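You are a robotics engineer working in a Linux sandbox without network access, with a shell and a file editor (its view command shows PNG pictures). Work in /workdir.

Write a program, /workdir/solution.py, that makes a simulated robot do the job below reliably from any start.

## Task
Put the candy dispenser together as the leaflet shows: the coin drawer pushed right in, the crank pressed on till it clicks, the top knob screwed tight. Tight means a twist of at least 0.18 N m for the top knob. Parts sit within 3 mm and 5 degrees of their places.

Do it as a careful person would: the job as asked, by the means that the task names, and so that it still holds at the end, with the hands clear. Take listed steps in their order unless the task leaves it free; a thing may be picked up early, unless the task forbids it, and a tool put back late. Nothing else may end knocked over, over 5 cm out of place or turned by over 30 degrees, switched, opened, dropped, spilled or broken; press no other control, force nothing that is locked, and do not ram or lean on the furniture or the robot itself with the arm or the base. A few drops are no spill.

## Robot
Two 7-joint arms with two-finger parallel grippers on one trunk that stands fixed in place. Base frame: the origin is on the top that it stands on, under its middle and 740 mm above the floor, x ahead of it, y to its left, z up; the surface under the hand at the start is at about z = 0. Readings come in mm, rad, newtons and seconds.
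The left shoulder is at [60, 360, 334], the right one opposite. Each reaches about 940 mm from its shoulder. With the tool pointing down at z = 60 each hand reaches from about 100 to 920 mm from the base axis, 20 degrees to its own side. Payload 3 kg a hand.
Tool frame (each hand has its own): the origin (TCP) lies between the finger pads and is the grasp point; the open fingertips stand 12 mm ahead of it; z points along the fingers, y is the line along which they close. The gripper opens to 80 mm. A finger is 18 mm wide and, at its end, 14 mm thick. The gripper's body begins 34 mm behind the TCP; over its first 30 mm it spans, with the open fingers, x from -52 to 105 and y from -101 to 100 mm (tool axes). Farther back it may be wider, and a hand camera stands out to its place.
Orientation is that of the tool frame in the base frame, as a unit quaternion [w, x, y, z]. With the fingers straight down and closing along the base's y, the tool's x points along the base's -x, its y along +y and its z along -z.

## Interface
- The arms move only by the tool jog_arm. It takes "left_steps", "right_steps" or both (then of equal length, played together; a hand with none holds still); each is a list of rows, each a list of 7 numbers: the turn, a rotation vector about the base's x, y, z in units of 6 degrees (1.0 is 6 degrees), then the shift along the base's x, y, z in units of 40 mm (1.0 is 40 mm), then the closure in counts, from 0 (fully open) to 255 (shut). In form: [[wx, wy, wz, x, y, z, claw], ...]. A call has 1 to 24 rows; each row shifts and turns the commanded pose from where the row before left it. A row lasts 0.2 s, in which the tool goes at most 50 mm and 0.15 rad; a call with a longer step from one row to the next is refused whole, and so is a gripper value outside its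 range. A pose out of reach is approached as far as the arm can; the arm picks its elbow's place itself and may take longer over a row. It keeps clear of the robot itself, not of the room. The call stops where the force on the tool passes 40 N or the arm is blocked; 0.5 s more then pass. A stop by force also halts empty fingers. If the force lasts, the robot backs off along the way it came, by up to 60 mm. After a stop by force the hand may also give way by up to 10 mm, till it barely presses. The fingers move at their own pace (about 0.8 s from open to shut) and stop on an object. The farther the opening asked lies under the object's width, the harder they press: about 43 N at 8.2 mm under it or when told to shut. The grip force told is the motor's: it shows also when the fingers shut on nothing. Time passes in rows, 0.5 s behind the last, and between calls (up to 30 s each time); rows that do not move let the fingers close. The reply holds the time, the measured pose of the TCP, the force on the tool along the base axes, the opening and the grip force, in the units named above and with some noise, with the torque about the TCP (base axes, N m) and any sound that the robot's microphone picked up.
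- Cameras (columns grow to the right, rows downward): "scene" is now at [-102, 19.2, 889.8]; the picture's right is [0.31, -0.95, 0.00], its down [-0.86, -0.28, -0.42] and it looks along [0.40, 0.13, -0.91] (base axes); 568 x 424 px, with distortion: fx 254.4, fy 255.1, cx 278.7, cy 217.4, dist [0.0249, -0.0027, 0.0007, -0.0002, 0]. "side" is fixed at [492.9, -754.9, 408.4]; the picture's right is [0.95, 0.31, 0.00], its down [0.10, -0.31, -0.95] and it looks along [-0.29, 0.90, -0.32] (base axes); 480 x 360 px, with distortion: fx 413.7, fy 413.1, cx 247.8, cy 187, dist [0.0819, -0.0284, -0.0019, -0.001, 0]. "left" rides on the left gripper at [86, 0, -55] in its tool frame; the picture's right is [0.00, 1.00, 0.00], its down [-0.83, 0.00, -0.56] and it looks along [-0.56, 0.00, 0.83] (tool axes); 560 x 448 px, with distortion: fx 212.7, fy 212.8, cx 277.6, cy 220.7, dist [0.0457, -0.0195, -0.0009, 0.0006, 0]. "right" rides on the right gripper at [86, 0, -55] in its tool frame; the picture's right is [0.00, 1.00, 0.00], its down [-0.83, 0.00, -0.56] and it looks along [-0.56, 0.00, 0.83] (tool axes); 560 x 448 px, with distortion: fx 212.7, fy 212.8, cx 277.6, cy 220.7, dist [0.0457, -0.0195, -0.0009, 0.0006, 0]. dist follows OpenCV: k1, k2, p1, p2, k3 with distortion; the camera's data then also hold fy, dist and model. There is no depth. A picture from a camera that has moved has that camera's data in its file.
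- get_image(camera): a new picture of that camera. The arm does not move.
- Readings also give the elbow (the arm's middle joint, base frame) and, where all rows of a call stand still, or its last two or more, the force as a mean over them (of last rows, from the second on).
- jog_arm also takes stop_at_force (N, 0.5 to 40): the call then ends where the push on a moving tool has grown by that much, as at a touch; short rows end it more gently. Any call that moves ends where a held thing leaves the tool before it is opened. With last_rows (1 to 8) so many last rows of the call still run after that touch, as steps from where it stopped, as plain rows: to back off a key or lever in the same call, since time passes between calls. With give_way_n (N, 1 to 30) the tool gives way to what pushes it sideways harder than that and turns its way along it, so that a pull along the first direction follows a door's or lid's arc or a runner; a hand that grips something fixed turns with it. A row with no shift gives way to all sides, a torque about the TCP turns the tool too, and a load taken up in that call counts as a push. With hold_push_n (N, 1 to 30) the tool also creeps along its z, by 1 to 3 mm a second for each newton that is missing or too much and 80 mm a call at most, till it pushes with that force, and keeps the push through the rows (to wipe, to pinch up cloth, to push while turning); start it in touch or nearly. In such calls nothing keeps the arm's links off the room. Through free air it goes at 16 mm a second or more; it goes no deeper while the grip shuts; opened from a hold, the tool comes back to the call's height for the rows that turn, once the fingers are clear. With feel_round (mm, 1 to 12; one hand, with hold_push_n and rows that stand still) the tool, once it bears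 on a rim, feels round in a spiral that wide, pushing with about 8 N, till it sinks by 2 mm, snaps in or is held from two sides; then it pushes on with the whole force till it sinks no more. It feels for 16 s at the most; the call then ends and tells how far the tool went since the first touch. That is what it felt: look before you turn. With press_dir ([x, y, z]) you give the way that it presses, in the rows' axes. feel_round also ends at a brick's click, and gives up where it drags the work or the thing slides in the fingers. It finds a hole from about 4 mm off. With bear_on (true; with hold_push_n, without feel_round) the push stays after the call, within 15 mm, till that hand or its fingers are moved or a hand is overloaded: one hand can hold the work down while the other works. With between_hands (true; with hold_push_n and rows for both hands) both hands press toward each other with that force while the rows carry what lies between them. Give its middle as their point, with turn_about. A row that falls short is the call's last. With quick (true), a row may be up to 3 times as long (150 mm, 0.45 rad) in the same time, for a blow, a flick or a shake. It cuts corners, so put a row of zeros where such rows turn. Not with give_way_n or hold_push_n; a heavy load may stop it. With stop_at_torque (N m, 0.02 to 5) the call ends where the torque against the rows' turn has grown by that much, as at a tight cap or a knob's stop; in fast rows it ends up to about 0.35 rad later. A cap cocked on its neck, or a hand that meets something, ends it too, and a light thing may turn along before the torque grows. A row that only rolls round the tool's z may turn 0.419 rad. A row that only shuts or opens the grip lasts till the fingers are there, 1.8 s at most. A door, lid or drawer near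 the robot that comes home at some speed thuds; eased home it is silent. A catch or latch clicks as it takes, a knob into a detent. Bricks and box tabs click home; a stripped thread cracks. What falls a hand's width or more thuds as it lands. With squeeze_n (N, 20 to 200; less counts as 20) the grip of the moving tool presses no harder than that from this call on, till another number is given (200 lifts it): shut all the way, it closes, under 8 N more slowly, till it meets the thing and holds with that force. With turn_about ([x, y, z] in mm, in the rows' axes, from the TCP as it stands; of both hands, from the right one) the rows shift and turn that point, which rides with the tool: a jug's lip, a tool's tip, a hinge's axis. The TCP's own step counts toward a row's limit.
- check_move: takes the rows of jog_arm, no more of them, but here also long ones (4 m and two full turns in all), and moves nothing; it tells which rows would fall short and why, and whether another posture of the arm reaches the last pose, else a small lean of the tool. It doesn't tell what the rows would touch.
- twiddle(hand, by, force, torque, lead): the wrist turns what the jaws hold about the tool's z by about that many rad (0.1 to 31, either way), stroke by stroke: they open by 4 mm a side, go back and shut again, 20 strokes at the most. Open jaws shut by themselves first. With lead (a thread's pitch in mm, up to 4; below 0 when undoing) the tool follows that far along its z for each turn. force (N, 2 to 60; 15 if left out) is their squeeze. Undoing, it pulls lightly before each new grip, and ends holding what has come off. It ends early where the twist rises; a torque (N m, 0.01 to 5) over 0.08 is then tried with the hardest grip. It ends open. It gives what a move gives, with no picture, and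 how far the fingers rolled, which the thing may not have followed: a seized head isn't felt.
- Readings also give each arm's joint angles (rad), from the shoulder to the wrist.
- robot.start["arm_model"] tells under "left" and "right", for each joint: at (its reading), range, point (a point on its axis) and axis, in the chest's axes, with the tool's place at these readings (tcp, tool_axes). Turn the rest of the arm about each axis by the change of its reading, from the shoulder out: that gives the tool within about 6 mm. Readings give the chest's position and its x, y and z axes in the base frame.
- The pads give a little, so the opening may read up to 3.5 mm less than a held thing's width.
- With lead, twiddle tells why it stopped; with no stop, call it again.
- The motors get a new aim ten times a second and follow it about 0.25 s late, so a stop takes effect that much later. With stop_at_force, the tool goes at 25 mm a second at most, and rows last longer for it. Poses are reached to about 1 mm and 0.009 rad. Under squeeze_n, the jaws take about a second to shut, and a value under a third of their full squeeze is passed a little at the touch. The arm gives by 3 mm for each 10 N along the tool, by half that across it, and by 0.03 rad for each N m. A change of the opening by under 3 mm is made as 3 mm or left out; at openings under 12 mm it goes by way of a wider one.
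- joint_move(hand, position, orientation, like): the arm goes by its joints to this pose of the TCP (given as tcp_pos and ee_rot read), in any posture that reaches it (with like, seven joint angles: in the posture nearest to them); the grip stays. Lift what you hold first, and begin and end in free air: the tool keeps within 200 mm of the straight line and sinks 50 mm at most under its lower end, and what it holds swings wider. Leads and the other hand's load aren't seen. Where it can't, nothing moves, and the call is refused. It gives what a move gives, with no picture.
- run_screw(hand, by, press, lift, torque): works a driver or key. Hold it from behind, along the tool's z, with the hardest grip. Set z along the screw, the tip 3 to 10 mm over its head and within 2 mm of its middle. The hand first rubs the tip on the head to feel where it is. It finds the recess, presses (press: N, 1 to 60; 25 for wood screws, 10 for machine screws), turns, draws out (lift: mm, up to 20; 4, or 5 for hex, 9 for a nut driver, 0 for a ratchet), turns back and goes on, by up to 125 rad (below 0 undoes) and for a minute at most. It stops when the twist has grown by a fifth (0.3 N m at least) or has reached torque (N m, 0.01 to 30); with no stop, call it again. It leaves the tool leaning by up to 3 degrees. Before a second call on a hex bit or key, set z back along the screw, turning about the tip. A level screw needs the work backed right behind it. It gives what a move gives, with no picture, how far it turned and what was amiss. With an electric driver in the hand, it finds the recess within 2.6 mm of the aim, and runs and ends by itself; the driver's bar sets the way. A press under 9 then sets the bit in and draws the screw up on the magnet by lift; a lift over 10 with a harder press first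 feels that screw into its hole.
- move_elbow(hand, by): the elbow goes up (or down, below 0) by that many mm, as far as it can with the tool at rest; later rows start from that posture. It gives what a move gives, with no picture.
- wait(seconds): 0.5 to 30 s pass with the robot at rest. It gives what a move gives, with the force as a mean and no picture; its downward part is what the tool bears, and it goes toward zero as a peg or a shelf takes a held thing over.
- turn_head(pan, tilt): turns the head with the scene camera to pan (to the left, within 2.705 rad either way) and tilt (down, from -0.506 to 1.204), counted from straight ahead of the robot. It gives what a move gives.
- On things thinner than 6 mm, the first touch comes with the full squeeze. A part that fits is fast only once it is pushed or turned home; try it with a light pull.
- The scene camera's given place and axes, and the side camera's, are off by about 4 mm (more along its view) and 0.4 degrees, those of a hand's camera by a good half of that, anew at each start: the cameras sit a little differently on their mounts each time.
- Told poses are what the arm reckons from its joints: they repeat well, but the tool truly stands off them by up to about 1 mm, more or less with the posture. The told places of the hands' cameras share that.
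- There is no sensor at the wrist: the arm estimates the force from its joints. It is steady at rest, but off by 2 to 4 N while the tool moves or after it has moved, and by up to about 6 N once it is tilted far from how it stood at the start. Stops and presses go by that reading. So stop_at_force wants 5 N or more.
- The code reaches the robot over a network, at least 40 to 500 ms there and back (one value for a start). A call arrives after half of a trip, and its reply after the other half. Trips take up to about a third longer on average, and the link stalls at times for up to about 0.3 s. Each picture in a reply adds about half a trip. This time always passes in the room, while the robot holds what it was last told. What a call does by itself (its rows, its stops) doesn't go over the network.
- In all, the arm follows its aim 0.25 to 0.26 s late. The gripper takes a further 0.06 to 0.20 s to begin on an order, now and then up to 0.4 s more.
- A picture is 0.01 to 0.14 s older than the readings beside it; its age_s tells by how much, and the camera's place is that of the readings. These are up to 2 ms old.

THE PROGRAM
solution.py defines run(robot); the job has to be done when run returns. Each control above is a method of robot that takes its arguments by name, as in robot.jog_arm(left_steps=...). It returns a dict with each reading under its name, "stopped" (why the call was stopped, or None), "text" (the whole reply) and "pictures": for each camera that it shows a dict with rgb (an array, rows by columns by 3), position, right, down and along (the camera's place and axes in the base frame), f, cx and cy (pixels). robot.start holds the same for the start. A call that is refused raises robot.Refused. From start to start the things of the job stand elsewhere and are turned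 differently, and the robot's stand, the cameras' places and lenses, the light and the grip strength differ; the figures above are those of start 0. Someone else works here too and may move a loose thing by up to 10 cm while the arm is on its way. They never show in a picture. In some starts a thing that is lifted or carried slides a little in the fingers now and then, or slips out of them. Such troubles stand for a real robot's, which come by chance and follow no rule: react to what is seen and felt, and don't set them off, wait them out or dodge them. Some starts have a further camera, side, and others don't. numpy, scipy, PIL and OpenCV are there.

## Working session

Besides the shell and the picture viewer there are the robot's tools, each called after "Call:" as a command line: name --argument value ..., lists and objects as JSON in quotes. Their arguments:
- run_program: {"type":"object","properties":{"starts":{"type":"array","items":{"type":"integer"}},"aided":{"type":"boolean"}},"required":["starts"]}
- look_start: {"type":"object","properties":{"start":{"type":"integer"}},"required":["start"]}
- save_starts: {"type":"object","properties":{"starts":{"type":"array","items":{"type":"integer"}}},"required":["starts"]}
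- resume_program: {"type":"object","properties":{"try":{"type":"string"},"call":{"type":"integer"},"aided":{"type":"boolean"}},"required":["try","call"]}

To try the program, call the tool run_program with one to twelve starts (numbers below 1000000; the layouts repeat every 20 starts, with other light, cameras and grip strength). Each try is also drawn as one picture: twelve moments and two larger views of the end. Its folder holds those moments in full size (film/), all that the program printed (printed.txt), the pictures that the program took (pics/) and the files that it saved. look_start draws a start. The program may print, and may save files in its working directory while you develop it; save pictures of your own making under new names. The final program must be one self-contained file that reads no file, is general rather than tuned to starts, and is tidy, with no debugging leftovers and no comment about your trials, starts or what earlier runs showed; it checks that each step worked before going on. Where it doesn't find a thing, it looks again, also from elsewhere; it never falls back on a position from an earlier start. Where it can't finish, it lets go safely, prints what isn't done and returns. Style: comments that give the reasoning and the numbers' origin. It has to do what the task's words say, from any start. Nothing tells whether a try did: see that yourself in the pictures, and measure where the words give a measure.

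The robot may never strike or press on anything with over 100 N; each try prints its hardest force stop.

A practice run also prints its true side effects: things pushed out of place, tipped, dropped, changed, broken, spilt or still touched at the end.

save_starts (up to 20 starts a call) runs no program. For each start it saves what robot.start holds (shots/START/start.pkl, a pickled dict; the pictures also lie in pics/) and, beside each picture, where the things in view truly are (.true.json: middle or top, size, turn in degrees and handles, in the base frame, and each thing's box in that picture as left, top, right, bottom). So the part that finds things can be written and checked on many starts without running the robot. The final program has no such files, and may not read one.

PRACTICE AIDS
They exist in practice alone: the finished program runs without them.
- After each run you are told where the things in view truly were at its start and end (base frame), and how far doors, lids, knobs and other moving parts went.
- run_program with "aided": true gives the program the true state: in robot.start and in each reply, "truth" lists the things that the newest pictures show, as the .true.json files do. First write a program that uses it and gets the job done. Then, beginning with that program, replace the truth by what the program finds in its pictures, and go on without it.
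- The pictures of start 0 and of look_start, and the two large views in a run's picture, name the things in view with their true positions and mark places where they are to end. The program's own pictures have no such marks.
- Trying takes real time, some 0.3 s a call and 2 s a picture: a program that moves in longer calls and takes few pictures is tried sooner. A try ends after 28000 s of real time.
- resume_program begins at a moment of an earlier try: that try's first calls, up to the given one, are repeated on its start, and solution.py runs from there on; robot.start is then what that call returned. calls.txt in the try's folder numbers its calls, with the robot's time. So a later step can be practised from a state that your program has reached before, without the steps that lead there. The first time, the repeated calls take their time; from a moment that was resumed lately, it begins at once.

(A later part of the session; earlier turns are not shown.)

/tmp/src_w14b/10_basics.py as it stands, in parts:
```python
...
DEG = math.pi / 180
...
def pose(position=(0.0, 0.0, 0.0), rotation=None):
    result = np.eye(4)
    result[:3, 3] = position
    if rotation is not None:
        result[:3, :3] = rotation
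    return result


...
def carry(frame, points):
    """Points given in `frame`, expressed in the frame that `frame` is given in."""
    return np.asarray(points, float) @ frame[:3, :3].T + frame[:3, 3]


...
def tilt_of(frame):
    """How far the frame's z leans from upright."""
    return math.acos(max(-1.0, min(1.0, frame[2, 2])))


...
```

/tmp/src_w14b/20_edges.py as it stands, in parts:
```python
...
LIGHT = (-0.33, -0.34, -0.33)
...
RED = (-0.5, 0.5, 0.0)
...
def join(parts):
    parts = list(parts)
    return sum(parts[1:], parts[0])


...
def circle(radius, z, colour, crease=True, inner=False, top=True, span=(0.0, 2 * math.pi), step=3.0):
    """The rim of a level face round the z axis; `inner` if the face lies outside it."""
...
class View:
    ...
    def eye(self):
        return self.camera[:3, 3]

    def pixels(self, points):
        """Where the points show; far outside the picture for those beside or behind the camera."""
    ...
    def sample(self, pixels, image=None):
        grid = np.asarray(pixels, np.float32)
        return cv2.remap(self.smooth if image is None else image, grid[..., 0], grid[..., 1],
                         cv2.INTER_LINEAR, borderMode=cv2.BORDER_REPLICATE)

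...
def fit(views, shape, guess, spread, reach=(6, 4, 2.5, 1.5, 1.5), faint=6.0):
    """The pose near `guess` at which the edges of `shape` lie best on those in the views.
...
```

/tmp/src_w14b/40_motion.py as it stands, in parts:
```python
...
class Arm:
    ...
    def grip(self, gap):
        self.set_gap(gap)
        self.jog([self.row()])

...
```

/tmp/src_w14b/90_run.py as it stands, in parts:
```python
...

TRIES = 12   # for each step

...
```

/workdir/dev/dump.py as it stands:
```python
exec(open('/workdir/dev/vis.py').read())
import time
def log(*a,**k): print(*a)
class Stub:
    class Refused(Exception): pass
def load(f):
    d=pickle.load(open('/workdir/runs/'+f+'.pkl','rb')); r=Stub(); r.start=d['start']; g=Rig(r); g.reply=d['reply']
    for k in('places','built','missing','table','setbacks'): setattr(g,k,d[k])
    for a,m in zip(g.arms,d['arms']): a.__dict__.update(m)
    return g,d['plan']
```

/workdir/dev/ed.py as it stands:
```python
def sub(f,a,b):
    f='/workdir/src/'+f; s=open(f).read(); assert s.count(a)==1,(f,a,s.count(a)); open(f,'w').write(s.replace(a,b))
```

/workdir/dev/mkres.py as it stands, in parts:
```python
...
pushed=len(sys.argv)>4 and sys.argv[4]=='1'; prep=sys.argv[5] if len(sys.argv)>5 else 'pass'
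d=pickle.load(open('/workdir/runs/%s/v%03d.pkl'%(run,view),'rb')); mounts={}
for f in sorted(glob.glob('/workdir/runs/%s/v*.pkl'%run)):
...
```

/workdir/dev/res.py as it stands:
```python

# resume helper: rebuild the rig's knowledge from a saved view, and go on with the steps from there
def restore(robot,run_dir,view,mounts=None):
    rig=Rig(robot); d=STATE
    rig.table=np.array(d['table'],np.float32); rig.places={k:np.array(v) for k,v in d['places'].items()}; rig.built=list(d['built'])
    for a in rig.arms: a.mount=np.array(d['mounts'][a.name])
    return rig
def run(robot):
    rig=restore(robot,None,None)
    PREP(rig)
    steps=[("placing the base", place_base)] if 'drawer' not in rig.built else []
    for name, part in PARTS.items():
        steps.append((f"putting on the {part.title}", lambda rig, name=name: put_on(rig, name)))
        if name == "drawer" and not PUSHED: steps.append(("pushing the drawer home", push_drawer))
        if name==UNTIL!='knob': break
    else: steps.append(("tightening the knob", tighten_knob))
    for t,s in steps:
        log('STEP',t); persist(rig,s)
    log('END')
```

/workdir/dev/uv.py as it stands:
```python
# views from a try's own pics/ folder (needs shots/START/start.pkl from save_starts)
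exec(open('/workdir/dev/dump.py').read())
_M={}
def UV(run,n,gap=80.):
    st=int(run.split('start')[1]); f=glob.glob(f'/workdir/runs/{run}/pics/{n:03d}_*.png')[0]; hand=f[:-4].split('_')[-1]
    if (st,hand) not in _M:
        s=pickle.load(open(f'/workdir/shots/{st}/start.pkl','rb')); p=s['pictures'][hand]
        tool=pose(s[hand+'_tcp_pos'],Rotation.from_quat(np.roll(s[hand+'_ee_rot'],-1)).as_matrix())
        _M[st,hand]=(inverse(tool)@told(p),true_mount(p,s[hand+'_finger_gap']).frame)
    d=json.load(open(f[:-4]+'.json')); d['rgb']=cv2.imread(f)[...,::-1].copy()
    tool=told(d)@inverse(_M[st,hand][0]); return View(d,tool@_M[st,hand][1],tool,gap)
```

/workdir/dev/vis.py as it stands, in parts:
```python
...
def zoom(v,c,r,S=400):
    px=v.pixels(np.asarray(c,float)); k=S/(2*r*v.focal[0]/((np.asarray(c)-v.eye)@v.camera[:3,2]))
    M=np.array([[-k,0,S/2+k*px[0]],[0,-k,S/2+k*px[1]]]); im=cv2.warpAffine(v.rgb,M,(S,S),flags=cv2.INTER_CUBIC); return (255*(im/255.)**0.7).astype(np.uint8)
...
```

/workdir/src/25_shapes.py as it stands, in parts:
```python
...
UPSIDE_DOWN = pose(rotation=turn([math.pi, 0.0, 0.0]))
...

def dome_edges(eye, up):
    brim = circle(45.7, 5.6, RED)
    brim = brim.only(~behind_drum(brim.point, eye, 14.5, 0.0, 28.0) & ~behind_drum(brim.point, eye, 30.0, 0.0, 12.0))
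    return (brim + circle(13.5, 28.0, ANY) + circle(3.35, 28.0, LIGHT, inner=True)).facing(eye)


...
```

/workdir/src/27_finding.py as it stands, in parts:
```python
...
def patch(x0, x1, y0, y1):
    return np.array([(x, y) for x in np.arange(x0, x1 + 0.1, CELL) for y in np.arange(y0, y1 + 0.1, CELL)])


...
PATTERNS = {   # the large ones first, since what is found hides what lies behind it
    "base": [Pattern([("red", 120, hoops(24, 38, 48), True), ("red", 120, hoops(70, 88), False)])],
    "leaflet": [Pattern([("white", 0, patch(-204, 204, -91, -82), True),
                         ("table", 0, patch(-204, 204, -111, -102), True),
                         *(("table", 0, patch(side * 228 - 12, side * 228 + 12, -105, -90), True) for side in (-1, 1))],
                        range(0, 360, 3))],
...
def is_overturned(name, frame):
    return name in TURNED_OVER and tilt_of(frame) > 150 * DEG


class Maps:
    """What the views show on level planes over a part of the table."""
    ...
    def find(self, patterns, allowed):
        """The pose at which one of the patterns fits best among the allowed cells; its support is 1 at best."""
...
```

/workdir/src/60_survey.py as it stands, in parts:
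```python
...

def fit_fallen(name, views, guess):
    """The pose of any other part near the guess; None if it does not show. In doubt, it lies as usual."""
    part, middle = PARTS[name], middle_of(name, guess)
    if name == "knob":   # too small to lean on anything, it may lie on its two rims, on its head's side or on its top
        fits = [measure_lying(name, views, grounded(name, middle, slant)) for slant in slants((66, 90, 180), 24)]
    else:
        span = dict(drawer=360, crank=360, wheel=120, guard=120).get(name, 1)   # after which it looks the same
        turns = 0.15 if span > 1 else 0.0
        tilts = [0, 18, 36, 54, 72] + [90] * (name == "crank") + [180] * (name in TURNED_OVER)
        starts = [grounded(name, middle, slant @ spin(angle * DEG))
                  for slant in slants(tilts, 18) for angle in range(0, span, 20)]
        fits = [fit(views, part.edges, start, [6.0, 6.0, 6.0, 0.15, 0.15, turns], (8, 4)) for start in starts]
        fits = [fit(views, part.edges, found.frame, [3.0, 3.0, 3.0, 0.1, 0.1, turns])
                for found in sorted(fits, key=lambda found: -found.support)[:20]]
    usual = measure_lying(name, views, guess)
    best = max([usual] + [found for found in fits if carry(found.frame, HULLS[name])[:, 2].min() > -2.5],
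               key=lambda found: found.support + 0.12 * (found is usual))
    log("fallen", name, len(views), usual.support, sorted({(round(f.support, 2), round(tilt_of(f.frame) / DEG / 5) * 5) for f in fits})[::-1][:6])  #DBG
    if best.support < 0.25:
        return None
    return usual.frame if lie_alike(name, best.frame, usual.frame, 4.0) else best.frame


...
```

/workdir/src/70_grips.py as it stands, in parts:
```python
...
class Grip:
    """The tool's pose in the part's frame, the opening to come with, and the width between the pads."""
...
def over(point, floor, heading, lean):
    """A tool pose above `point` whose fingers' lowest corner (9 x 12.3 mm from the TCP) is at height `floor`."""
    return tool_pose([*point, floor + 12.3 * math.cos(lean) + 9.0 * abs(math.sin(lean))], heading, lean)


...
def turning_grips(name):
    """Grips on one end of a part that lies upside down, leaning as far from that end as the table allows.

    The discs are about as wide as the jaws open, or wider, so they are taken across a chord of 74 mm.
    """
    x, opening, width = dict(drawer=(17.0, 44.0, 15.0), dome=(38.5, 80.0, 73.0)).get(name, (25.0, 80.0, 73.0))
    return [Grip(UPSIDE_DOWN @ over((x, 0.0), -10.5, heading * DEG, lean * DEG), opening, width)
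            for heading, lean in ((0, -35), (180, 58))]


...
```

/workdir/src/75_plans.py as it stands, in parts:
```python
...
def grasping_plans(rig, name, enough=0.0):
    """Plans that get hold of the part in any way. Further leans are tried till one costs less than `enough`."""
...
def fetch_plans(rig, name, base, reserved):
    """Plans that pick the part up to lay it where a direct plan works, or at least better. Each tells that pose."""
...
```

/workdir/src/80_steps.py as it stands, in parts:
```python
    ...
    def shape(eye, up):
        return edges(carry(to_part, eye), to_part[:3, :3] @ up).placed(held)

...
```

View /tmp/m.png

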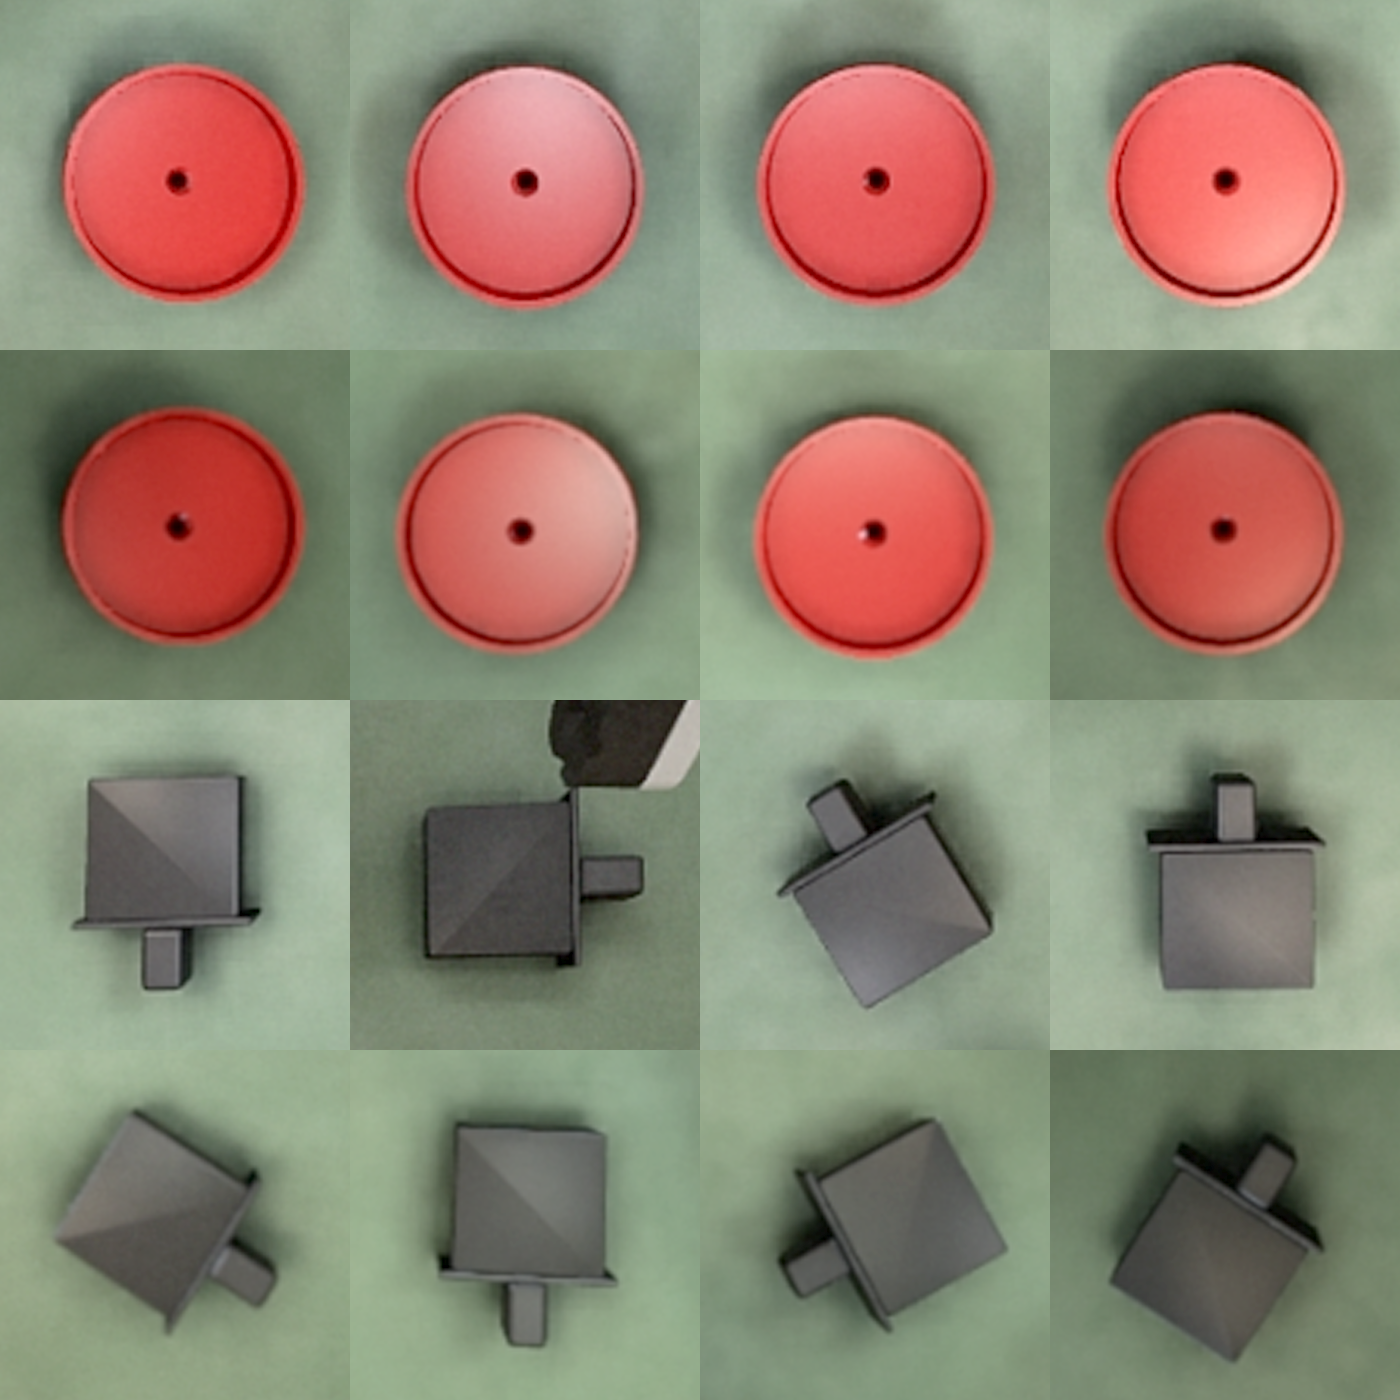

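```bash
cd /workdir && cat > /tmp/a.py <<'E'
exec(open('/workdir/dev/uv.py').read())
sets=[(162,172,178,186),(221,227,233,240),(267,273,279,287),(319,325,331,338)]
ims=[]
for s in sets:
    vs=[UV('057_start177',n) for n in s]
    c=np.mean([v.eye for v in vs],0)*[1,1,0]
    print(c)
    ims.append(np.hstack([zoom(v,c+[0,0,10],70,350) for v in vs]))
cv2.imwrite('/tmp/m.png',np.vstack(ims)[...,::-1])
E
python3 /tmp/a.py
```

```text
[265.53 231.79   0.  ]
[528.09 484.43   0.  ]
[618.05 501.12   0.  ]
[587.77 516.15   0.  ]
```

View /tmp/m.png

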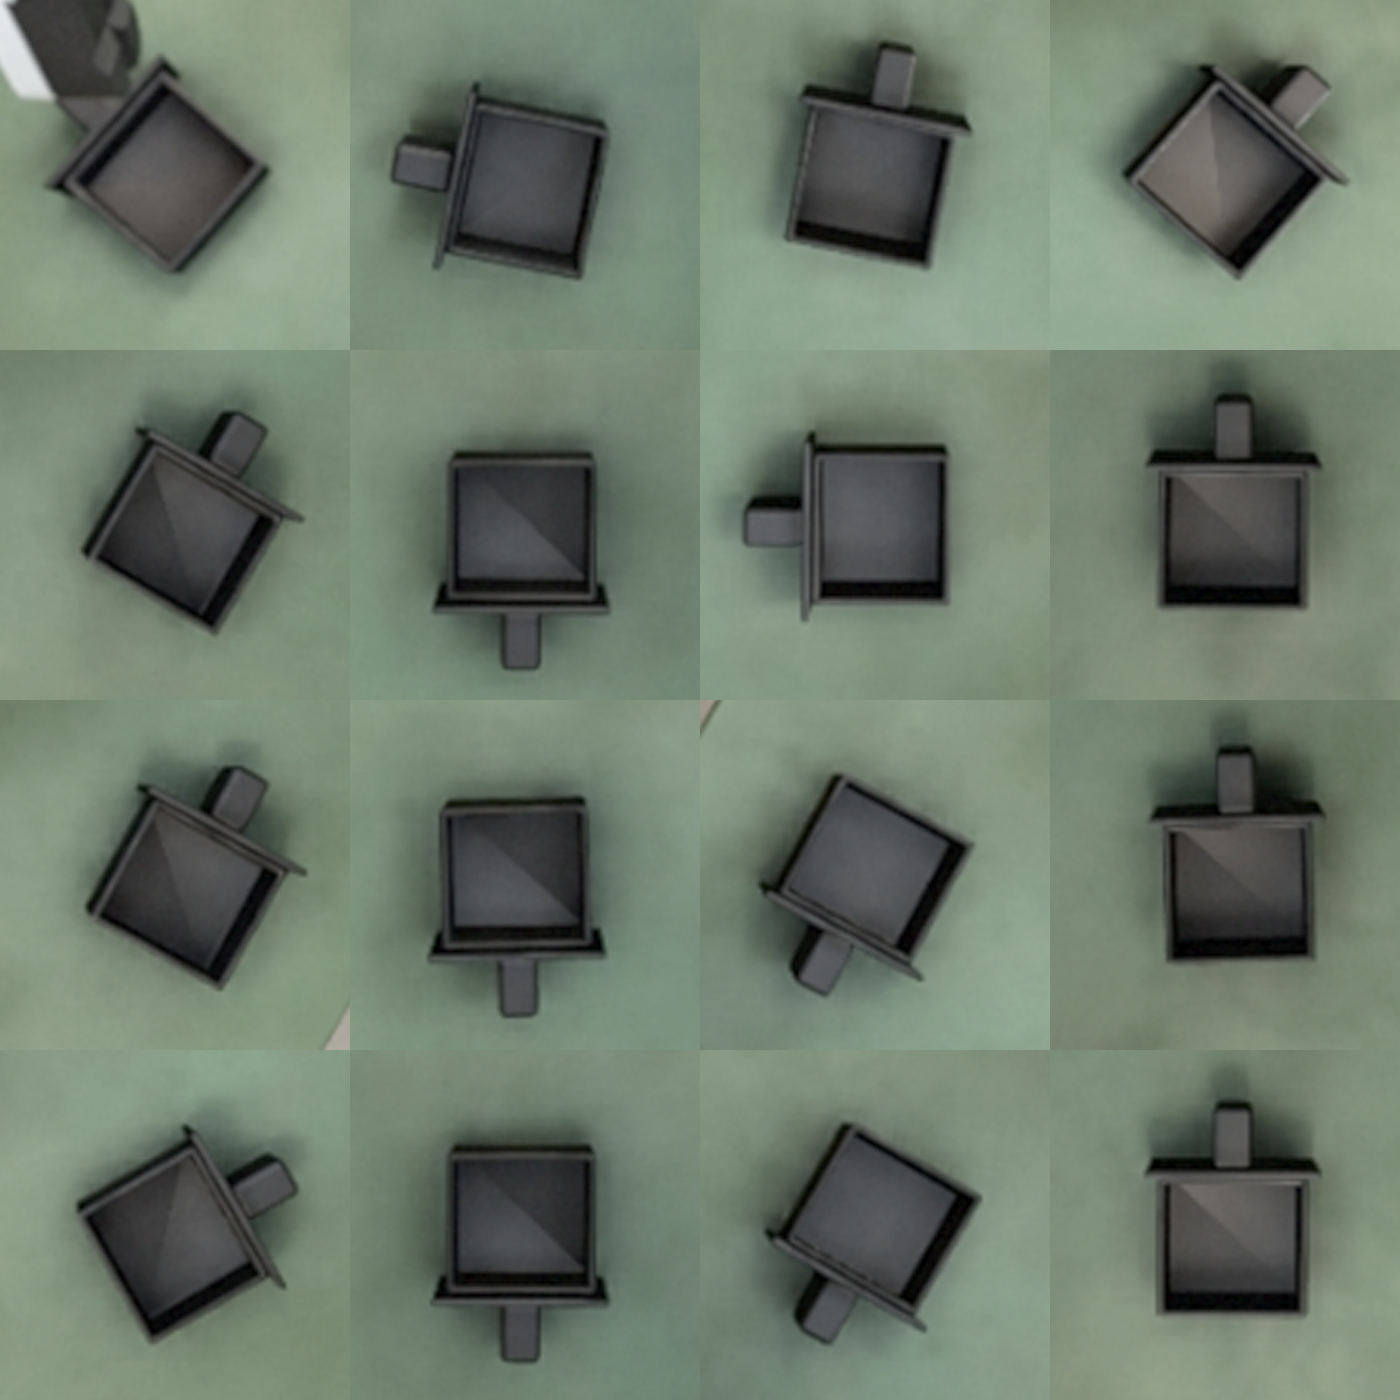

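```bash
cd /workdir && cat > /tmp/e.py <<'E'
exec(open('/workdir/dev/ed.py').read())
sub('25_shapes.py','''def dome_edges(eye, up):
    brim =''','''def dome_edges(eye, up):
    if eye[2] < 0.0:   # its underside is flat within a low lip
        return join([circle(45.7, 0.0, RED, top=False), circle(42.6, 0.0, LIGHT, inner=True, top=False),
                     circle(3.35, 4.0, LIGHT, inner=True, top=False)])
    brim =''')
sub('60_survey.py','''def fit_fallen(name, views, guess):''','''def right_way_up(name, views, frame):
    """Whether the views go with the side that the pose has up. The drawer's outline is much the same either way,
    but its inner walls are less than half as bright as its floor, while its bottom is plain."""
    if name != "drawer":
        return True
    overturned = is_overturned(name, frame)
    points = carry(frame, [(x, y, 0.0 if overturned else 18.0) for x, y in patch(-50.0, -4.0, -24.0, 24.0)])
    shades = [view.sample(view.pixels(points)[None])[0].sum(1) for view in views]
    log("hollow", overturned, [np.percentile(shade, 5) / np.median(shade) for shade in shades])  #DBG
    return overturned == (np.median([np.percentile(shade, 5) / np.median(shade) for shade in shades]) > 0.55)


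def fit_fallen(name, views, guess):''')
sub('60_survey.py','''               key=lambda found: found.support + 0.12 * (found is usual))''','''               key=lambda found: found.support + 0.12 * (found is usual) + 0.3 * right_way_up(name, views, found.frame))''')
E
python3 /tmp/e.py; cat > /tmp/a.py <<'E'
exec(open('/workdir/dev/uv.py').read())
def log(*a,**k):
    if a[0]!='hollow' or SHOW: print(*a)
SHOW=0
for r,vs,c in (('059_start154',range(9,13),(462,542,0)),('059_start156',range(18,22),(442,525,0))):
    views=[LV('runs/%s/v%03d'%(r,k)) for k in vs]
    f=fit_fallen('dome',views,pose(np.array(c)+[2,2,0])); print(f[:3,3],tilt_of(f)/DEG)
    for rr in (41.8,42.2,42.6,43,43.4):
      print(rr,[round(fit(views,lambda e,u:circle(rr,z,LIGHT,inner=True,top=False),f,[0]*6).support,2) for z in (-1,0,1)])
    print([(z,round(fit(views,lambda e,u:circle(rr,z,LIGHT,inner=True,top=False),f,[0]*6).support,2)) for z in (0,2,4,6) for rr in (3.35,4.2)])
def dr(views,c):
    global SHOW
    m=Maps(views,np.array(c[:2])+np.array([[-90.],[90.]])); g=m.find(PATTERNS['drawer'],np.ones(m.cells.shape[:2],bool))
    f=fit_fallen('drawer',views,g.frame); print(f[:3,3],tilt_of(f)/DEG); SHOW=1; right_way_up('drawer',views,f); SHOW=0
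for r,vs,c in (('059_start154',range(17,21),(572,180,10)),('059_start156',range(26,30),(590,256,10))):
    dr([LV('runs/%s/v%03d'%(r,k)) for k in vs],c)
for s in [(162,172,178,186),(221,227,233,240),(319,325,331,338)]:
    vs=[UV('057_start177',n) for n in s]; dr(vs,np.mean([v.eye for v in vs],0))
E
time python3 /tmp/a.py
```

```text
fallen dome 4 0.14762731668035323 [(0.88, 180), (0.67, 0), (0.66, 0), (0.37, 15)]
[462.07 541.75  29.72] 179.1558741705496
41.8 [0.75, 0.61, 0.46]
42.2 [0.9, 0.87, 0.69]
42.6 [0.92, 0.92, 0.83]
43 [0.69, 0.82, 0.8]
43.4 [0.4, 0.59, 0.69]
[(0, 0.28), (0, 0.39), (2, 0.16), (2, 0.42), (4, 0.36), (4, 0.5), (6, 0.56), (6, 0.59)]
fallen dome 4 0.1450760463019922 [(0.88, 180), (0.7, 0), (0.69, 0), (0.25, 40), (0.24, 25)]
[441.08 525.34  29.36] 179.5773069467305
41.8 [0.69, 0.55, 0.3]
42.2 [0.87, 0.84, 0.66]
42.6 [0.91, 0.89, 0.82]
43 [0.67, 0.82, 0.8]
43.4 [0.39, 0.63, 0.69]
[(0, 0.31), (0, 0.47), (2, 0.12), (2, 0.62), (4, 0.28), (4, 0.69), (6, 0.47), (6, 0.53)]
fallen drawer 4 0.5211861537857371 [(0.76, 180), (0.71, 5), (0.7, 5), (0.69, 5)]
[580.91 190.96  22.64] 178.69886149856512
hollow True [np.float32(0.7854267), np.float32(0.92257595), np.float32(0.90663695), np.float32(0.77040696)]
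fallen drawer 4 0.5204737526674776 [(0.62, 180), (0.61, 180), (0.59, 5), (0.58, 5), (0.57, 5)]
[597.68 268.72  22.3 ] 178.77345005462018
hollow True [np.float32(0.7858284), np.float32(0.8712607), np.float32(0.85168535), np.float32(0.808941)]
fallen drawer 4 0.5635318837989318 [(0.67, 0), (0.66, 0), (0.65, 0), (0.63, 5), (0.59, 180), (0.58, 180)]
[290.96 229.02   0.  ] 0.0
hollow False [np.float32(0.25988173), np.float32(0.19540712), np.float32(0.10314942), np.float32(0.049353193)]
fallen drawer 4 0.5115419817697576 [(0.61, 0), (0.6, 0), (0.59, 0), (0.58, 5), (0.58, 0), (0.57, 175)]
[530.69 509.97   0.  ] 0.0
hollow False [np.float32(0.1564812), np.float32(0.2698699), np.float32(0.06523456), np.float32(0.040364254)]
fallen drawer 4 0.5949832799070162 [(0.67, 5), (0.66, 5), (0.66, 0), (0.65, 180), (0.65, 5), (0.65, 0)]
[589.43 539.33   0.  ] 0.0
hollow False [np.float32(0.1169176), np.float32(0.17756127), np.float32(0.07017158), np.float32(0.05169447)]
real	3m43.699s
user	3m43.661s
sys	0m0.115s
```

```bash
cd /workdir && cat > /tmp/e.py <<'E'
exec(open('/workdir/dev/ed.py').read())
sub('25_shapes.py','''        return join([circle(45.7, 0.0, RED, top=False), circle(42.6, 0.0, LIGHT, inner=True, top=False),
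                     circle(3.35, 4.0, LIGHT, inner=True, top=False)])''','''        return join([circle(46.0, 0.0, RED, top=False), circle(42.8, 0.0, LIGHT, inner=True, top=False),
                     circle(4.2, 3.0, LIGHT, inner=True, top=False)])''')
E
python3 /tmp/e.py; sed -n 214,221p runs/059_start154/calls.txt | cut -c1-150; cat dev/log.py | head -60; python3 dev/mkres.py 059_start154 20 drawer 0 "rig.places.pop('dome'); rig.places.pop('drawer',None); rig.missing['dome']=np.array([462.,542.,0.]); rig.missing['drawer']=np.array([572.,180.,0.]); persist(rig, lambda rig: None if rig.setbacks else (_ for _ in ()).throw(Trouble('dropped')))"; ./build.sh dev/log.py dev/state.py dev/res.py
```

```text
import pickle,time
np.set_printoptions(precision=1,suppress=True,linewidth=200)
NAMES={'candy dispenser base':'base','coin drawer':'drawer','dispenser crank':'crank','dispensing wheel':'wheel','guard plate':'guard','globe gasket':'gasket','dispenser globe':'globe','top ring':'ring','dispenser dome':'dome','top knob':'knob','leaflet':'leaflet'}
MID=dict(base=[3,0,134],drawer=[-14,0,11],crank=[14,0,0],wheel=[0,0,11],guard=[0,0,9],gasket=[0,0,4.7],globe=[0,0,52.5],ring=[0,0,5.5],dome=[0,0,14],knob=[0,0,13],leaflet=[0,0,133])
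_S=dict(T={},n=0,rig=None,t0=time.process_time(),stamp={})
def log(*a,at=None,dump=None):
    g=_S['rig']
    if dump is not None:
        _S['d']=_S.get('d',0)+1; a=a+('[d%02d]'%_S['d'],)
        pickle.dump(dict(reply={k:v for k,v in g.reply.items() if k not in('pictures',)},start={k:v for k,v in g.robot.start.items() if k!='pictures'},places=g.places,built=g.built,missing=g.missing,table=g.table,setbacks=g.setbacks,
          arms=[{k:getattr(m,k) for k in('holds','held','width','came_from','way_back','barred','mount','claw')} for m in g.arms],plan=(dump.arm.name,dump.way,dump.path) if dump!=1 else None),open('d%02d.pkl'%_S['d'],'wb'))
    s=' '.join('%.2f'%x if isinstance(x,(float,np.floating)) else str(x) for x in a)
    if at and at[1] is not None and at[0] in _S['T']:
        n,F=at; t=_S['T'][n]; d=np.array(t['centre'])-carry(F,MID[n])
        s+=' | true-est %s'%d
        if n in('base','drawer','crank','wheel','guard'): s+=' yaw %.0f'%(wrap(t['yaw']*DEG-(90*DEG if n in('base','drawer','crank') else 0)-bearing(F[:3,1])+90*DEG,(120 if n in('wheel','guard') else 180 if n=='crank' else 360)*DEG)/DEG)
        if _S['stamp'][n]!=_S['n']: s+=' (old)'
    s='%4.0f/%3.0f v%d '%(g.reply.get('clock',0) if g else 0,time.process_time()-_S['t0'],_S['n'])+s
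    open('log.txt','a').write(s+'\n')
    if a[0] in ('SETBACK','END','AFTER','TRUTH'): print(s[:150],flush=True)
def _take(r):
    for t in r.get('truth',[]): _S['T'][NAMES[t['name']]]=t; _S['stamp'][NAMES[t['name']]]=_S['n']
_init=Rig.__init__
def _i(s,robot): _init(s,robot); _S['rig']=s; _take(robot.start)
Rig.__init__=_i
def _picture(s,cam):
    r=s.robot.get_image(camera=cam); _S['n']+=1; _take(r); return r['pictures'][cam]
Rig.picture=_picture
_call=Rig.call
def _c(s,name,**k):
    try: _call(s,name,**k)
    finally:
        with open('full.txt','a') as f:
            h=k.get('hand') or ('left' if 'left_steps' in k else 'right'); r=s.reply
            rows=k.get(h+'_steps'); o={a:b for a,b in k.items() if not a.endswith('_steps') and a not in('like','orientation','position','hand')}
            f.write('%.1f v%d %s %s %s %s | pos %s F %s M %s gap %s | %s\n'%(r.get('clock',0),_S['n'],name,h,'' if rows is None else '%d rows d=%s claw %.0f'%(len(rows),np.sum(rows,0)[3:6]*40,rows[-1][6]),o or '',r.get(h+'_tcp_pos'),r.get(h+'_wrist_force'),r.get(h+'_moment'),r.get(h+'_finger_gap'),r.get('stopped') or ''))
        if s.reply.get('truth'): _take(s.reply)
        for l in s.reply['text'].split('\n'):
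            if l.startswith('heard') or 'felt' in l or ('stopped' in l and 'as much as was asked' not in l and 'twist' not in l): log('   >',l[:200])
Rig.call=_c
_look=Arm.look
def _l(s):
    v=_look(s); g=s.rig
    pickle.dump(dict(arm=s.name,rgb=v.rgb,f=v.focal[0],fy=v.focal[1],cx=v.centre[0],cy=v.centre[1],dist=v.dist,camera=v.camera,tool=v.tool,gap=v.gap,holds=s.holds,held=s.held,places=dict(g.places),built=list(g.built),T={k:t for k,t in _S['T'].items() if _S['stamp'][k]==_S['n']},other=s.other.balls(),table=g.table),open('v%03d.pkl'%_S['n'],'wb'))
    return v
Arm.look=_l
_cf=Arm.can_follow
def _can(s,goals):
    rb=s.rig.robot; poses=[s.tool,*goals]
    rows=[s.row(e[:3,3]-b[:3,3],turn_vector(e[:3,:3]@b[:3,:3].T)) for b,e in zip(poses,poses[1:])]
    t=rb.check_move(**{f"{s.name}_steps":rows})['text']; ok="would fall short" not in t
    if not ok: log('   > check',s.name,goals[-1][:3,3],'head %.0f lean %.0f'%(bearing(goals[-1][:3,0])/DEG,math.asin(goals[-1][2,0])/DEG),s.joints,t.replace('\n',' ')[:330])
    return ok
Arm.can_follow=_can
[] ['base', 'leaflet', 'guard', 'wheel', 'gasket', 'ring', 'globe', 'knob', 'crank', 'dome', 'drawer'] None ['right', 'left']
```

Call:
resume_program --try "059_start154" --call 218 --aided true

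```text
refused: call: 1 to 187 in that try
```

```bash
cd /workdir && awk '$0~/2[01][0-9]\.[0-9]/' runs/059_start154/calls.txt | cut -c1-150 | tail -20
```

```text
114 200.9 s joint_move
115 202.7 s joint_move
116 206.1 s joint_move
117 206.2 s check_move
118 206.9 s jog_arm
119 208.7 s jog_arm
120 208.8 s get_image
121 211.0 s jog_arm
122 213.7 s joint_move
123 213.8 s check_move
124 214.5 s jog_arm
125 216.3 s jog_arm
126 216.3 s get_image
127 218.5 s jog_arm
```

Call:
resume_program --try "059_start154" --call 127 --aided true

```text
start 154: the program crashed; ended at 1136 s after 546 calls; force stops 0; side effects: none; picture: runs/060_start154/film.png
truly, at the start (base frame, mm): candy dispenser base middle [229.0, 157.0, 134.0], turned -20.0 degrees; dispensing wheel middle [271.0, 312.0, 11.0], turned 69.0 degrees; guard plate middle [261.0, -148.0, 9.0], turned 17.0 degrees; globe gasket middle [179.0, -26.0, 5.0], turned -79.0 degrees; dispenser globe middle [422.0, 315.0, 53.0], turned -94.0 degrees; top ring middle [385.0, 136.0, 6.0], turned -136.0 degrees; dispenser dome middle [401.0, 463.0, 14.0], turned 109.0 degrees; coin drawer middle [209.0, 439.0, 11.0], turned -159.0 degrees; dispenser crank middle [59.0, -138.0, 9.0], turned 152.0 degrees; top knob middle [377.0, -87.0, 13.0], turned 147.0 degrees; leaflet middle [525.0, -211.0, 133.0], turned -92.0 degrees
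truly, at the end (base frame, mm): 
 218/  0 v0 SETBACK dropped [d01]
 360/ 57 v11 SETBACK the jaws did not shut on it [d02]
 427/ 67 v17 SETBACK the jaws did not shut on it [d03]
 515/ 81 v27 SETBACK the jaws did not shut on it [d04]
 578/ 92 v33 SETBACK the jaws did not shut on it [d05]
 645/107 v39 SETBACK the jaws did not shut on it [d06]
 734/126 v49 SETBACK the jaws did not shut on it [d07]
 803/141 v55 SETBACK the jaws did not shut on it [d08]
 874/156 v61 SETBACK the jaws did not shut on it [d09]
 967/176 v71 SETBACK the jaws did not shut on it [d10]
1043/191 v77 SETBACK the jaws did not shut on it [d11]
1136/209 v84 SETBACK the jaws did not shut on it [d12]
Traceback (most recent call last):
  File "solution.py", line 2964, in run
    PREP(rig)
    ~~~~^^^^^
  File "solution.py", line 2954, in PREP
    rig.places.pop('dome'); rig.places.pop('drawer',None); rig.missing['dome']=np.array([462.,542.,0.]); rig.missing['drawer']=np.array([572.,180.,0.]); persist(rig, lambda rig: None if rig.setbacks else (_ for _ in ()).throw(Trouble('dropped')))
                                                                                                                                                         ~~~~~~~^^^^^^^^^^^^^^^^^^^^^^^^^^^^^^^^^^^^^^^^^^^^^^^^^^^^^^^^^^^^^^^^^^^^^^^^^^^^^^^^^^^^^^
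  File "solution.py", line 2872, in persist
    raise Trouble(reason)
<run_path>.Trouble: the jaws did not shut on it
```

```bash
cd /workdir && grep -v hollow runs/060_start154/log.txt | head -40 | cut -c1-220; grep -n "claw 255" runs/060_start154/full.txt | head -5 | cut -c1-260; cat src/30_arms.py | sed -n 1,20p; grep -n "def seize" -A22 src/40_motion.py
```

```text
 218/  0 v0 SETBACK dropped [d01]
 222/  1 v1 find dome 0.62
 222/  2 v1 find wheel 0.82
 222/  2 v1 find globe 0.33
 256/  6 v5 fallen dome 4 0.15 [(0.8, 180), (0.67, 0), (0.66, 0), (0.26, 40)]
 256/  6 v5 lies dome 179 None
 264/  7 v6 find wheel 0.81
 264/  9 v6 find drawer 0.91
 264/  9 v6 find ring 0.92
 264/  9 v6 find globe 0.48
 264/  9 v6 find knob 0.84
 312/ 52 v10 fallen drawer 4 0.55 [(0.81, 175), (0.8, 175), (0.79, 5), (0.78, 5)]
 312/ 52 v10 lies drawer 177 None
 344/ 57 v10 take dome left lean 57 cost 0.33
 345/ 57 v11 find dome 0.89
 345/ 57 v11 find globe 0.01
 360/ 57 v11 SETBACK the jaws did not shut on it [d02]
 368/ 57 v12 find dome 0.70 | true-est [1. 2. 0.] (old)
 368/ 58 v12 find wheel 0.83 | true-est [4. 0. 0.] yaw 5 (old)
 368/ 59 v12 find globe 0.30 | true-est [ 5.  12.   0.5] (old)
 403/ 62 v16 fallen dome 4 0.16 [(0.85, 180), (0.67, 0), (0.66, 0), (0.28, 35)]
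 403/ 62 v16 lies dome 179 180 | true-est [ 0.2  0.4 -1.1] (old)
 411/ 67 v16 take dome left lean 58 cost 0.32
 413/ 67 v17 find dome 0.88 | true-est [-4.6  7.6  0. ] (old)
 413/ 67 v17 find globe 0.02 | true-est [ 68.4 -30.4   0.5] (old)
 427/ 67 v17 SETBACK the jaws did not shut on it [d03]
 458/ 70 v22 find dome 0.85 | true-est [-5. 20.  0.] (old)
 458/ 71 v22 find wheel 0.89 | true-est [4. 3. 0.] yaw -3 (old)
 458/ 72 v22 find globe 0.66 | true-est [2.  0.  0.5] (old)
 494/ 76 v26 fallen dome 4 0.14 [(0.7, 180), (0.58, 0), (0.57, 0), (0.56, 0), (0.47, 10), (0.25, 25)]
 494/ 76 v26 lies dome 178 180 | true-est [-4.  19.1 -2.1] (old)
 502/ 80 v26 take dome left lean 56 cost 0.27
 504/ 80 v27 find dome 0.86 | true-est [-6.2 29.5  0. ] (old)
 504/ 81 v27 find globe 0.08 | true-est [  3.8 -11.5   0.5] (old)
 515/ 81 v27 SETBACK the jaws did not shut on it [d04]
 523/ 81 v28 find dome 0.74 | true-est [3. 2. 0.]
 523/ 82 v28 find wheel 0.83 | true-est [4. 0. 0.] yaw -3
 523/ 84 v28 find drawer 0.79 | true-est [ 2.  -3.9 -1. ] yaw -179
 523/ 84 v28 find globe 0.36 | true-est [5.  9.  0.5]
 558/ 88 v32 fallen dome 4 0.15 [(0.75, 180), (0.58, 0), (0.57, 0), (0.56, 0), (0.25, 30), (0.24, 30)]
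51:358.9 v11 jog_arm left 1 rows d=[0. 0. 0.] claw 255  | pos [435.2, 569.4, 33.9] F [-0.2, 2.5, 0.4] M [-0.1, 0.04, -0.25] gap 0.0 | 
80:425.1 v17 jog_arm left 1 rows d=[0. 0. 0.] claw 255  | pos [464.5, 566.6, 32.3] F [0.0, 2.4, 1.4] M [0.08, 0.13, -0.03] gap 0.0 | 
119:513.1 v27 jog_arm left 1 rows d=[0. 0. 0.] claw 255  | pos [469.3, 546.7, 35.4] F [0.4, 0.3, 1.3] M [0.17, 0.06, 0.05] gap 0.0 | 
146:576.2 v33 jog_arm left 1 rows d=[0. 0. 0.] claw 255  | pos [472.5, 531.3, 33.5] F [0.0, 0.2, 0.1] M [0.16, 0.08, 0.06] gap 0.0 | 
172:643.5 v39 jog_arm left 1 rows d=[0. 0. 0.] claw 255  | pos [467.8, 510.1, 34.8] F [0.3, -0.3, 0.8] M [0.04, 0.2, 0.0] gap 0.0 | 


# ---------------------------------------------------------------------------
# The arms' geometry and the room that they have
# ---------------------------------------------------------------------------

class Chain:
    """An arm's joints. Every method takes many postures at once."""

    # Balls that cover the links, measured in pictures of the arm: the joint at whose
    # point they are anchored, their offsets along the axes of two joints, their radius.
    LINKS = (
        [(1, 1, side, 2, 0, 60) for side in (-72, 0, 72)]                  # shoulder
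        + [(1, 2, out, 2, 0, 60) for out in (100, 190, 280)]               # upper arm
        + [(3, 3, side, 2, 0, 60) for side in (-55, 55)]                   # elbow
        + [(5, 4, -back, 5, 0, 60) for back in (380, 300, 220)]            # forearm
        + [(5, 4, -back, 5, side, size) for back, size in ((140, 42), (70, 46), (0, 54)) for side in (-72, 0, 72)]
        + [(6, 6, -back, 5, 0, 52) for back in (75, 120)])                 # wrist
    SHOULDER, UPPER, WRIST = slice(0, 3), slice(0, 11), slice(17, None)
    SIZES = np.array([link[-1] for link in LINKS], float)
271:    def seize(self, name, width):
272-        """Shut the jaws on a thing of that width; tells whether they did. The pads give by up to 3.5 mm."""
273-        self.grip(0.0)
274-        if max(width - 5.0, 1.5) < self.gap < width + 3.0:
275-            self.holds, self.width = name, self.gap
276-        return self.holds == name
277-
278-    def relax(self, way):
279-        """Ease a push that way. The arm is springy, and would jump ahead as the jaws open."""
280-        self.jog([self.row()] * 4, hold_push_n=4.0, press_dir=way.tolist())
281-
282-    def release(self):
283-        self.holds = None
284-        self.grip(self.gap + 18.0)
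285-
286-    def postures(self, goals):
287-        """The postures that the arm will pass when it follows these poses."""
288-        path = [self.joints[None]]
289-        for goal in sample_ways([[self.tool, *goals]])[0]:
290-            path.append(self.chain.solve(goal, path[-1], 2)[0])
291-        return np.concatenate(path)
292-
293-    def back_off(self):
```

```bash
cd /workdir && cat > /tmp/e.py <<'E'
exec(open('/workdir/dev/ed.py').read())
sub('70_grips.py','''    """Grips on one end of a part that lies upside down, leaning as far from that end as the table allows.

    The discs are about as wide as the jaws open, or wider, so they are taken across a chord of 74 mm.
    """
    x, opening, width = dict(drawer=(17.0, 44.0, 15.0), dome=(38.5, 80.0, 73.0)).get(name, (25.0, 80.0, 73.0))
    return [Grip(UPSIDE_DOWN @ over((x, 0.0), -10.5, heading * DEG, lean * DEG), opening, width)
            for heading, lean in ((0, -35), (180, 58))]
''','''    """Grips that can turn over a part that lies upside down, leaning as far as the table allows.

    The discs are about as wide as the jaws open, so they are taken across a chord of 74 mm; the dome is wider
    still, and is taken by its 4.5 mm high lip.
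    """
    points, floor, opening, width = dict(
        drawer=([(17.0, 0.0)], -10.5, 44.0, 15.0), dome=([(0.0, -44.4), (0.0, 44.4)], -3.8, 24.0, 3.5),
    ).get(name, ([(25.0, 0.0)], -10.5, 80.0, 73.0))
    return [Grip(UPSIDE_DOWN @ over(point, floor, heading * DEG, lean * DEG), opening, width)
            for point in points for heading, lean in ((0, -35), (180, 58))]
''')
E
python3 /tmp/e.py; cat > /tmp/a.py <<'E'
exec(open('/workdir/dev/dump.py').read())
g,_=load('060_start154/d02')
F=g.places['dome']; print(F)
t=time.time(); ps=grasping_plans(g,'dome'); print(len(ps),time.time()-t)
ps=fetch_plans(g,'dome',g.places['base'],()); print(len(ps),time.time()-t)
for p in ps[:5]: print(p.arm.name,p.cost,math.asin(p.way[-1][2,0])/DEG,p.goal[:3,3],math.asin((p.goal@p.grip.tool)[2,0])/DEG)
E
python3 /tmp/a.py
```

```text
[[ -1.     0.    -0.01 462.58]
 [ -0.     1.     0.02 541.52]
 [  0.01   0.02  -1.    29.19]
 [  0.     0.     0.     1.  ]]
480 5.092862606048584
16 14.438928842544556
left 0.2997367990746323 56.55236494098254 [464.57 540.    45.66] -52.99999999999999
left 0.2997367990746323 56.55236494098254 [464.57 540.    45.66] -52.99999999999999
left 0.31120514112584347 56.55236494098254 [467.28 544.7   45.66] -52.99999999999999
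left 0.31120514112584347 56.55236494098254 [467.28 544.7   45.66] -52.99999999999999
left 0.3884657567031713 56.53844849271189 [472.72 544.7   45.66] -52.99999999999999
```

```bash
cd /workdir && sed -i 's/^TRIES = 12 /TRIES = 12 /' src/90_run.py && ./build.sh dev/log.py dev/state.py dev/res.py && sed -i 's/^TRIES = 12 /TRIES = 4 /' solution.py
```

```text
(no output)
```

Call:
resume_program --try "059_start154" --call 127 --aided true

```text
start 154: the program crashed; ended at 523 s after 168 calls; force stops 0; side effects: none; picture: runs/061_start154/film.png
truly, at the start (base frame, mm): candy dispenser base middle [229.0, 157.0, 134.0], turned -20.0 degrees; dispensing wheel middle [271.0, 312.0, 11.0], turned 69.0 degrees; guard plate middle [261.0, -148.0, 9.0], turned 17.0 degrees; globe gasket middle [179.0, -26.0, 5.0], turned -79.0 degrees; dispenser globe middle [422.0, 315.0, 53.0], turned -94.0 degrees; top ring middle [385.0, 136.0, 6.0], turned -136.0 degrees; dispenser dome middle [401.0, 463.0, 14.0], turned 109.0 degrees; coin drawer middle [209.0, 439.0, 11.0], turned -159.0 degrees; dispenser crank middle [59.0, -138.0, 9.0], turned 152.0 degrees; top knob middle [377.0, -87.0, 13.0], turned 147.0 degrees; leaflet middle [525.0, -211.0, 133.0], turned -92.0 degrees
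truly, at the end (base frame, mm): 
 218/  0 v0 SETBACK dropped [d01]
 360/ 82 v11 SETBACK the jaws did not shut on it [d02]
 430/ 98 v17 SETBACK the jaws did not shut on it [d03]
 523/117 v27 SETBACK the jaws did not shut on it [d04]
Traceback (most recent call last):
  File "solution.py", line 2967, in run
    PREP(rig)
    ~~~~^^^^^
  File "solution.py", line 2957, in PREP
    rig.places.pop('dome'); rig.places.pop('drawer',None); rig.missing['dome']=np.array([462.,542.,0.]); rig.missing['drawer']=np.array([572.,180.,0.]); persist(rig, lambda rig: None if rig.setbacks else (_ for _ in ()).throw(Trouble('dropped')))
                                                                                                                                                         ~~~~~~~^^^^^^^^^^^^^^^^^^^^^^^^^^^^^^^^^^^^^^^^^^^^^^^^^^^^^^^^^^^^^^^^^^^^^^^^^^^^^^^^^^^^^^
  File "solution.py", line 2875, in persist
    raise Trouble(reason)
<run_path>.Trouble: the jaws did not shut on it
```

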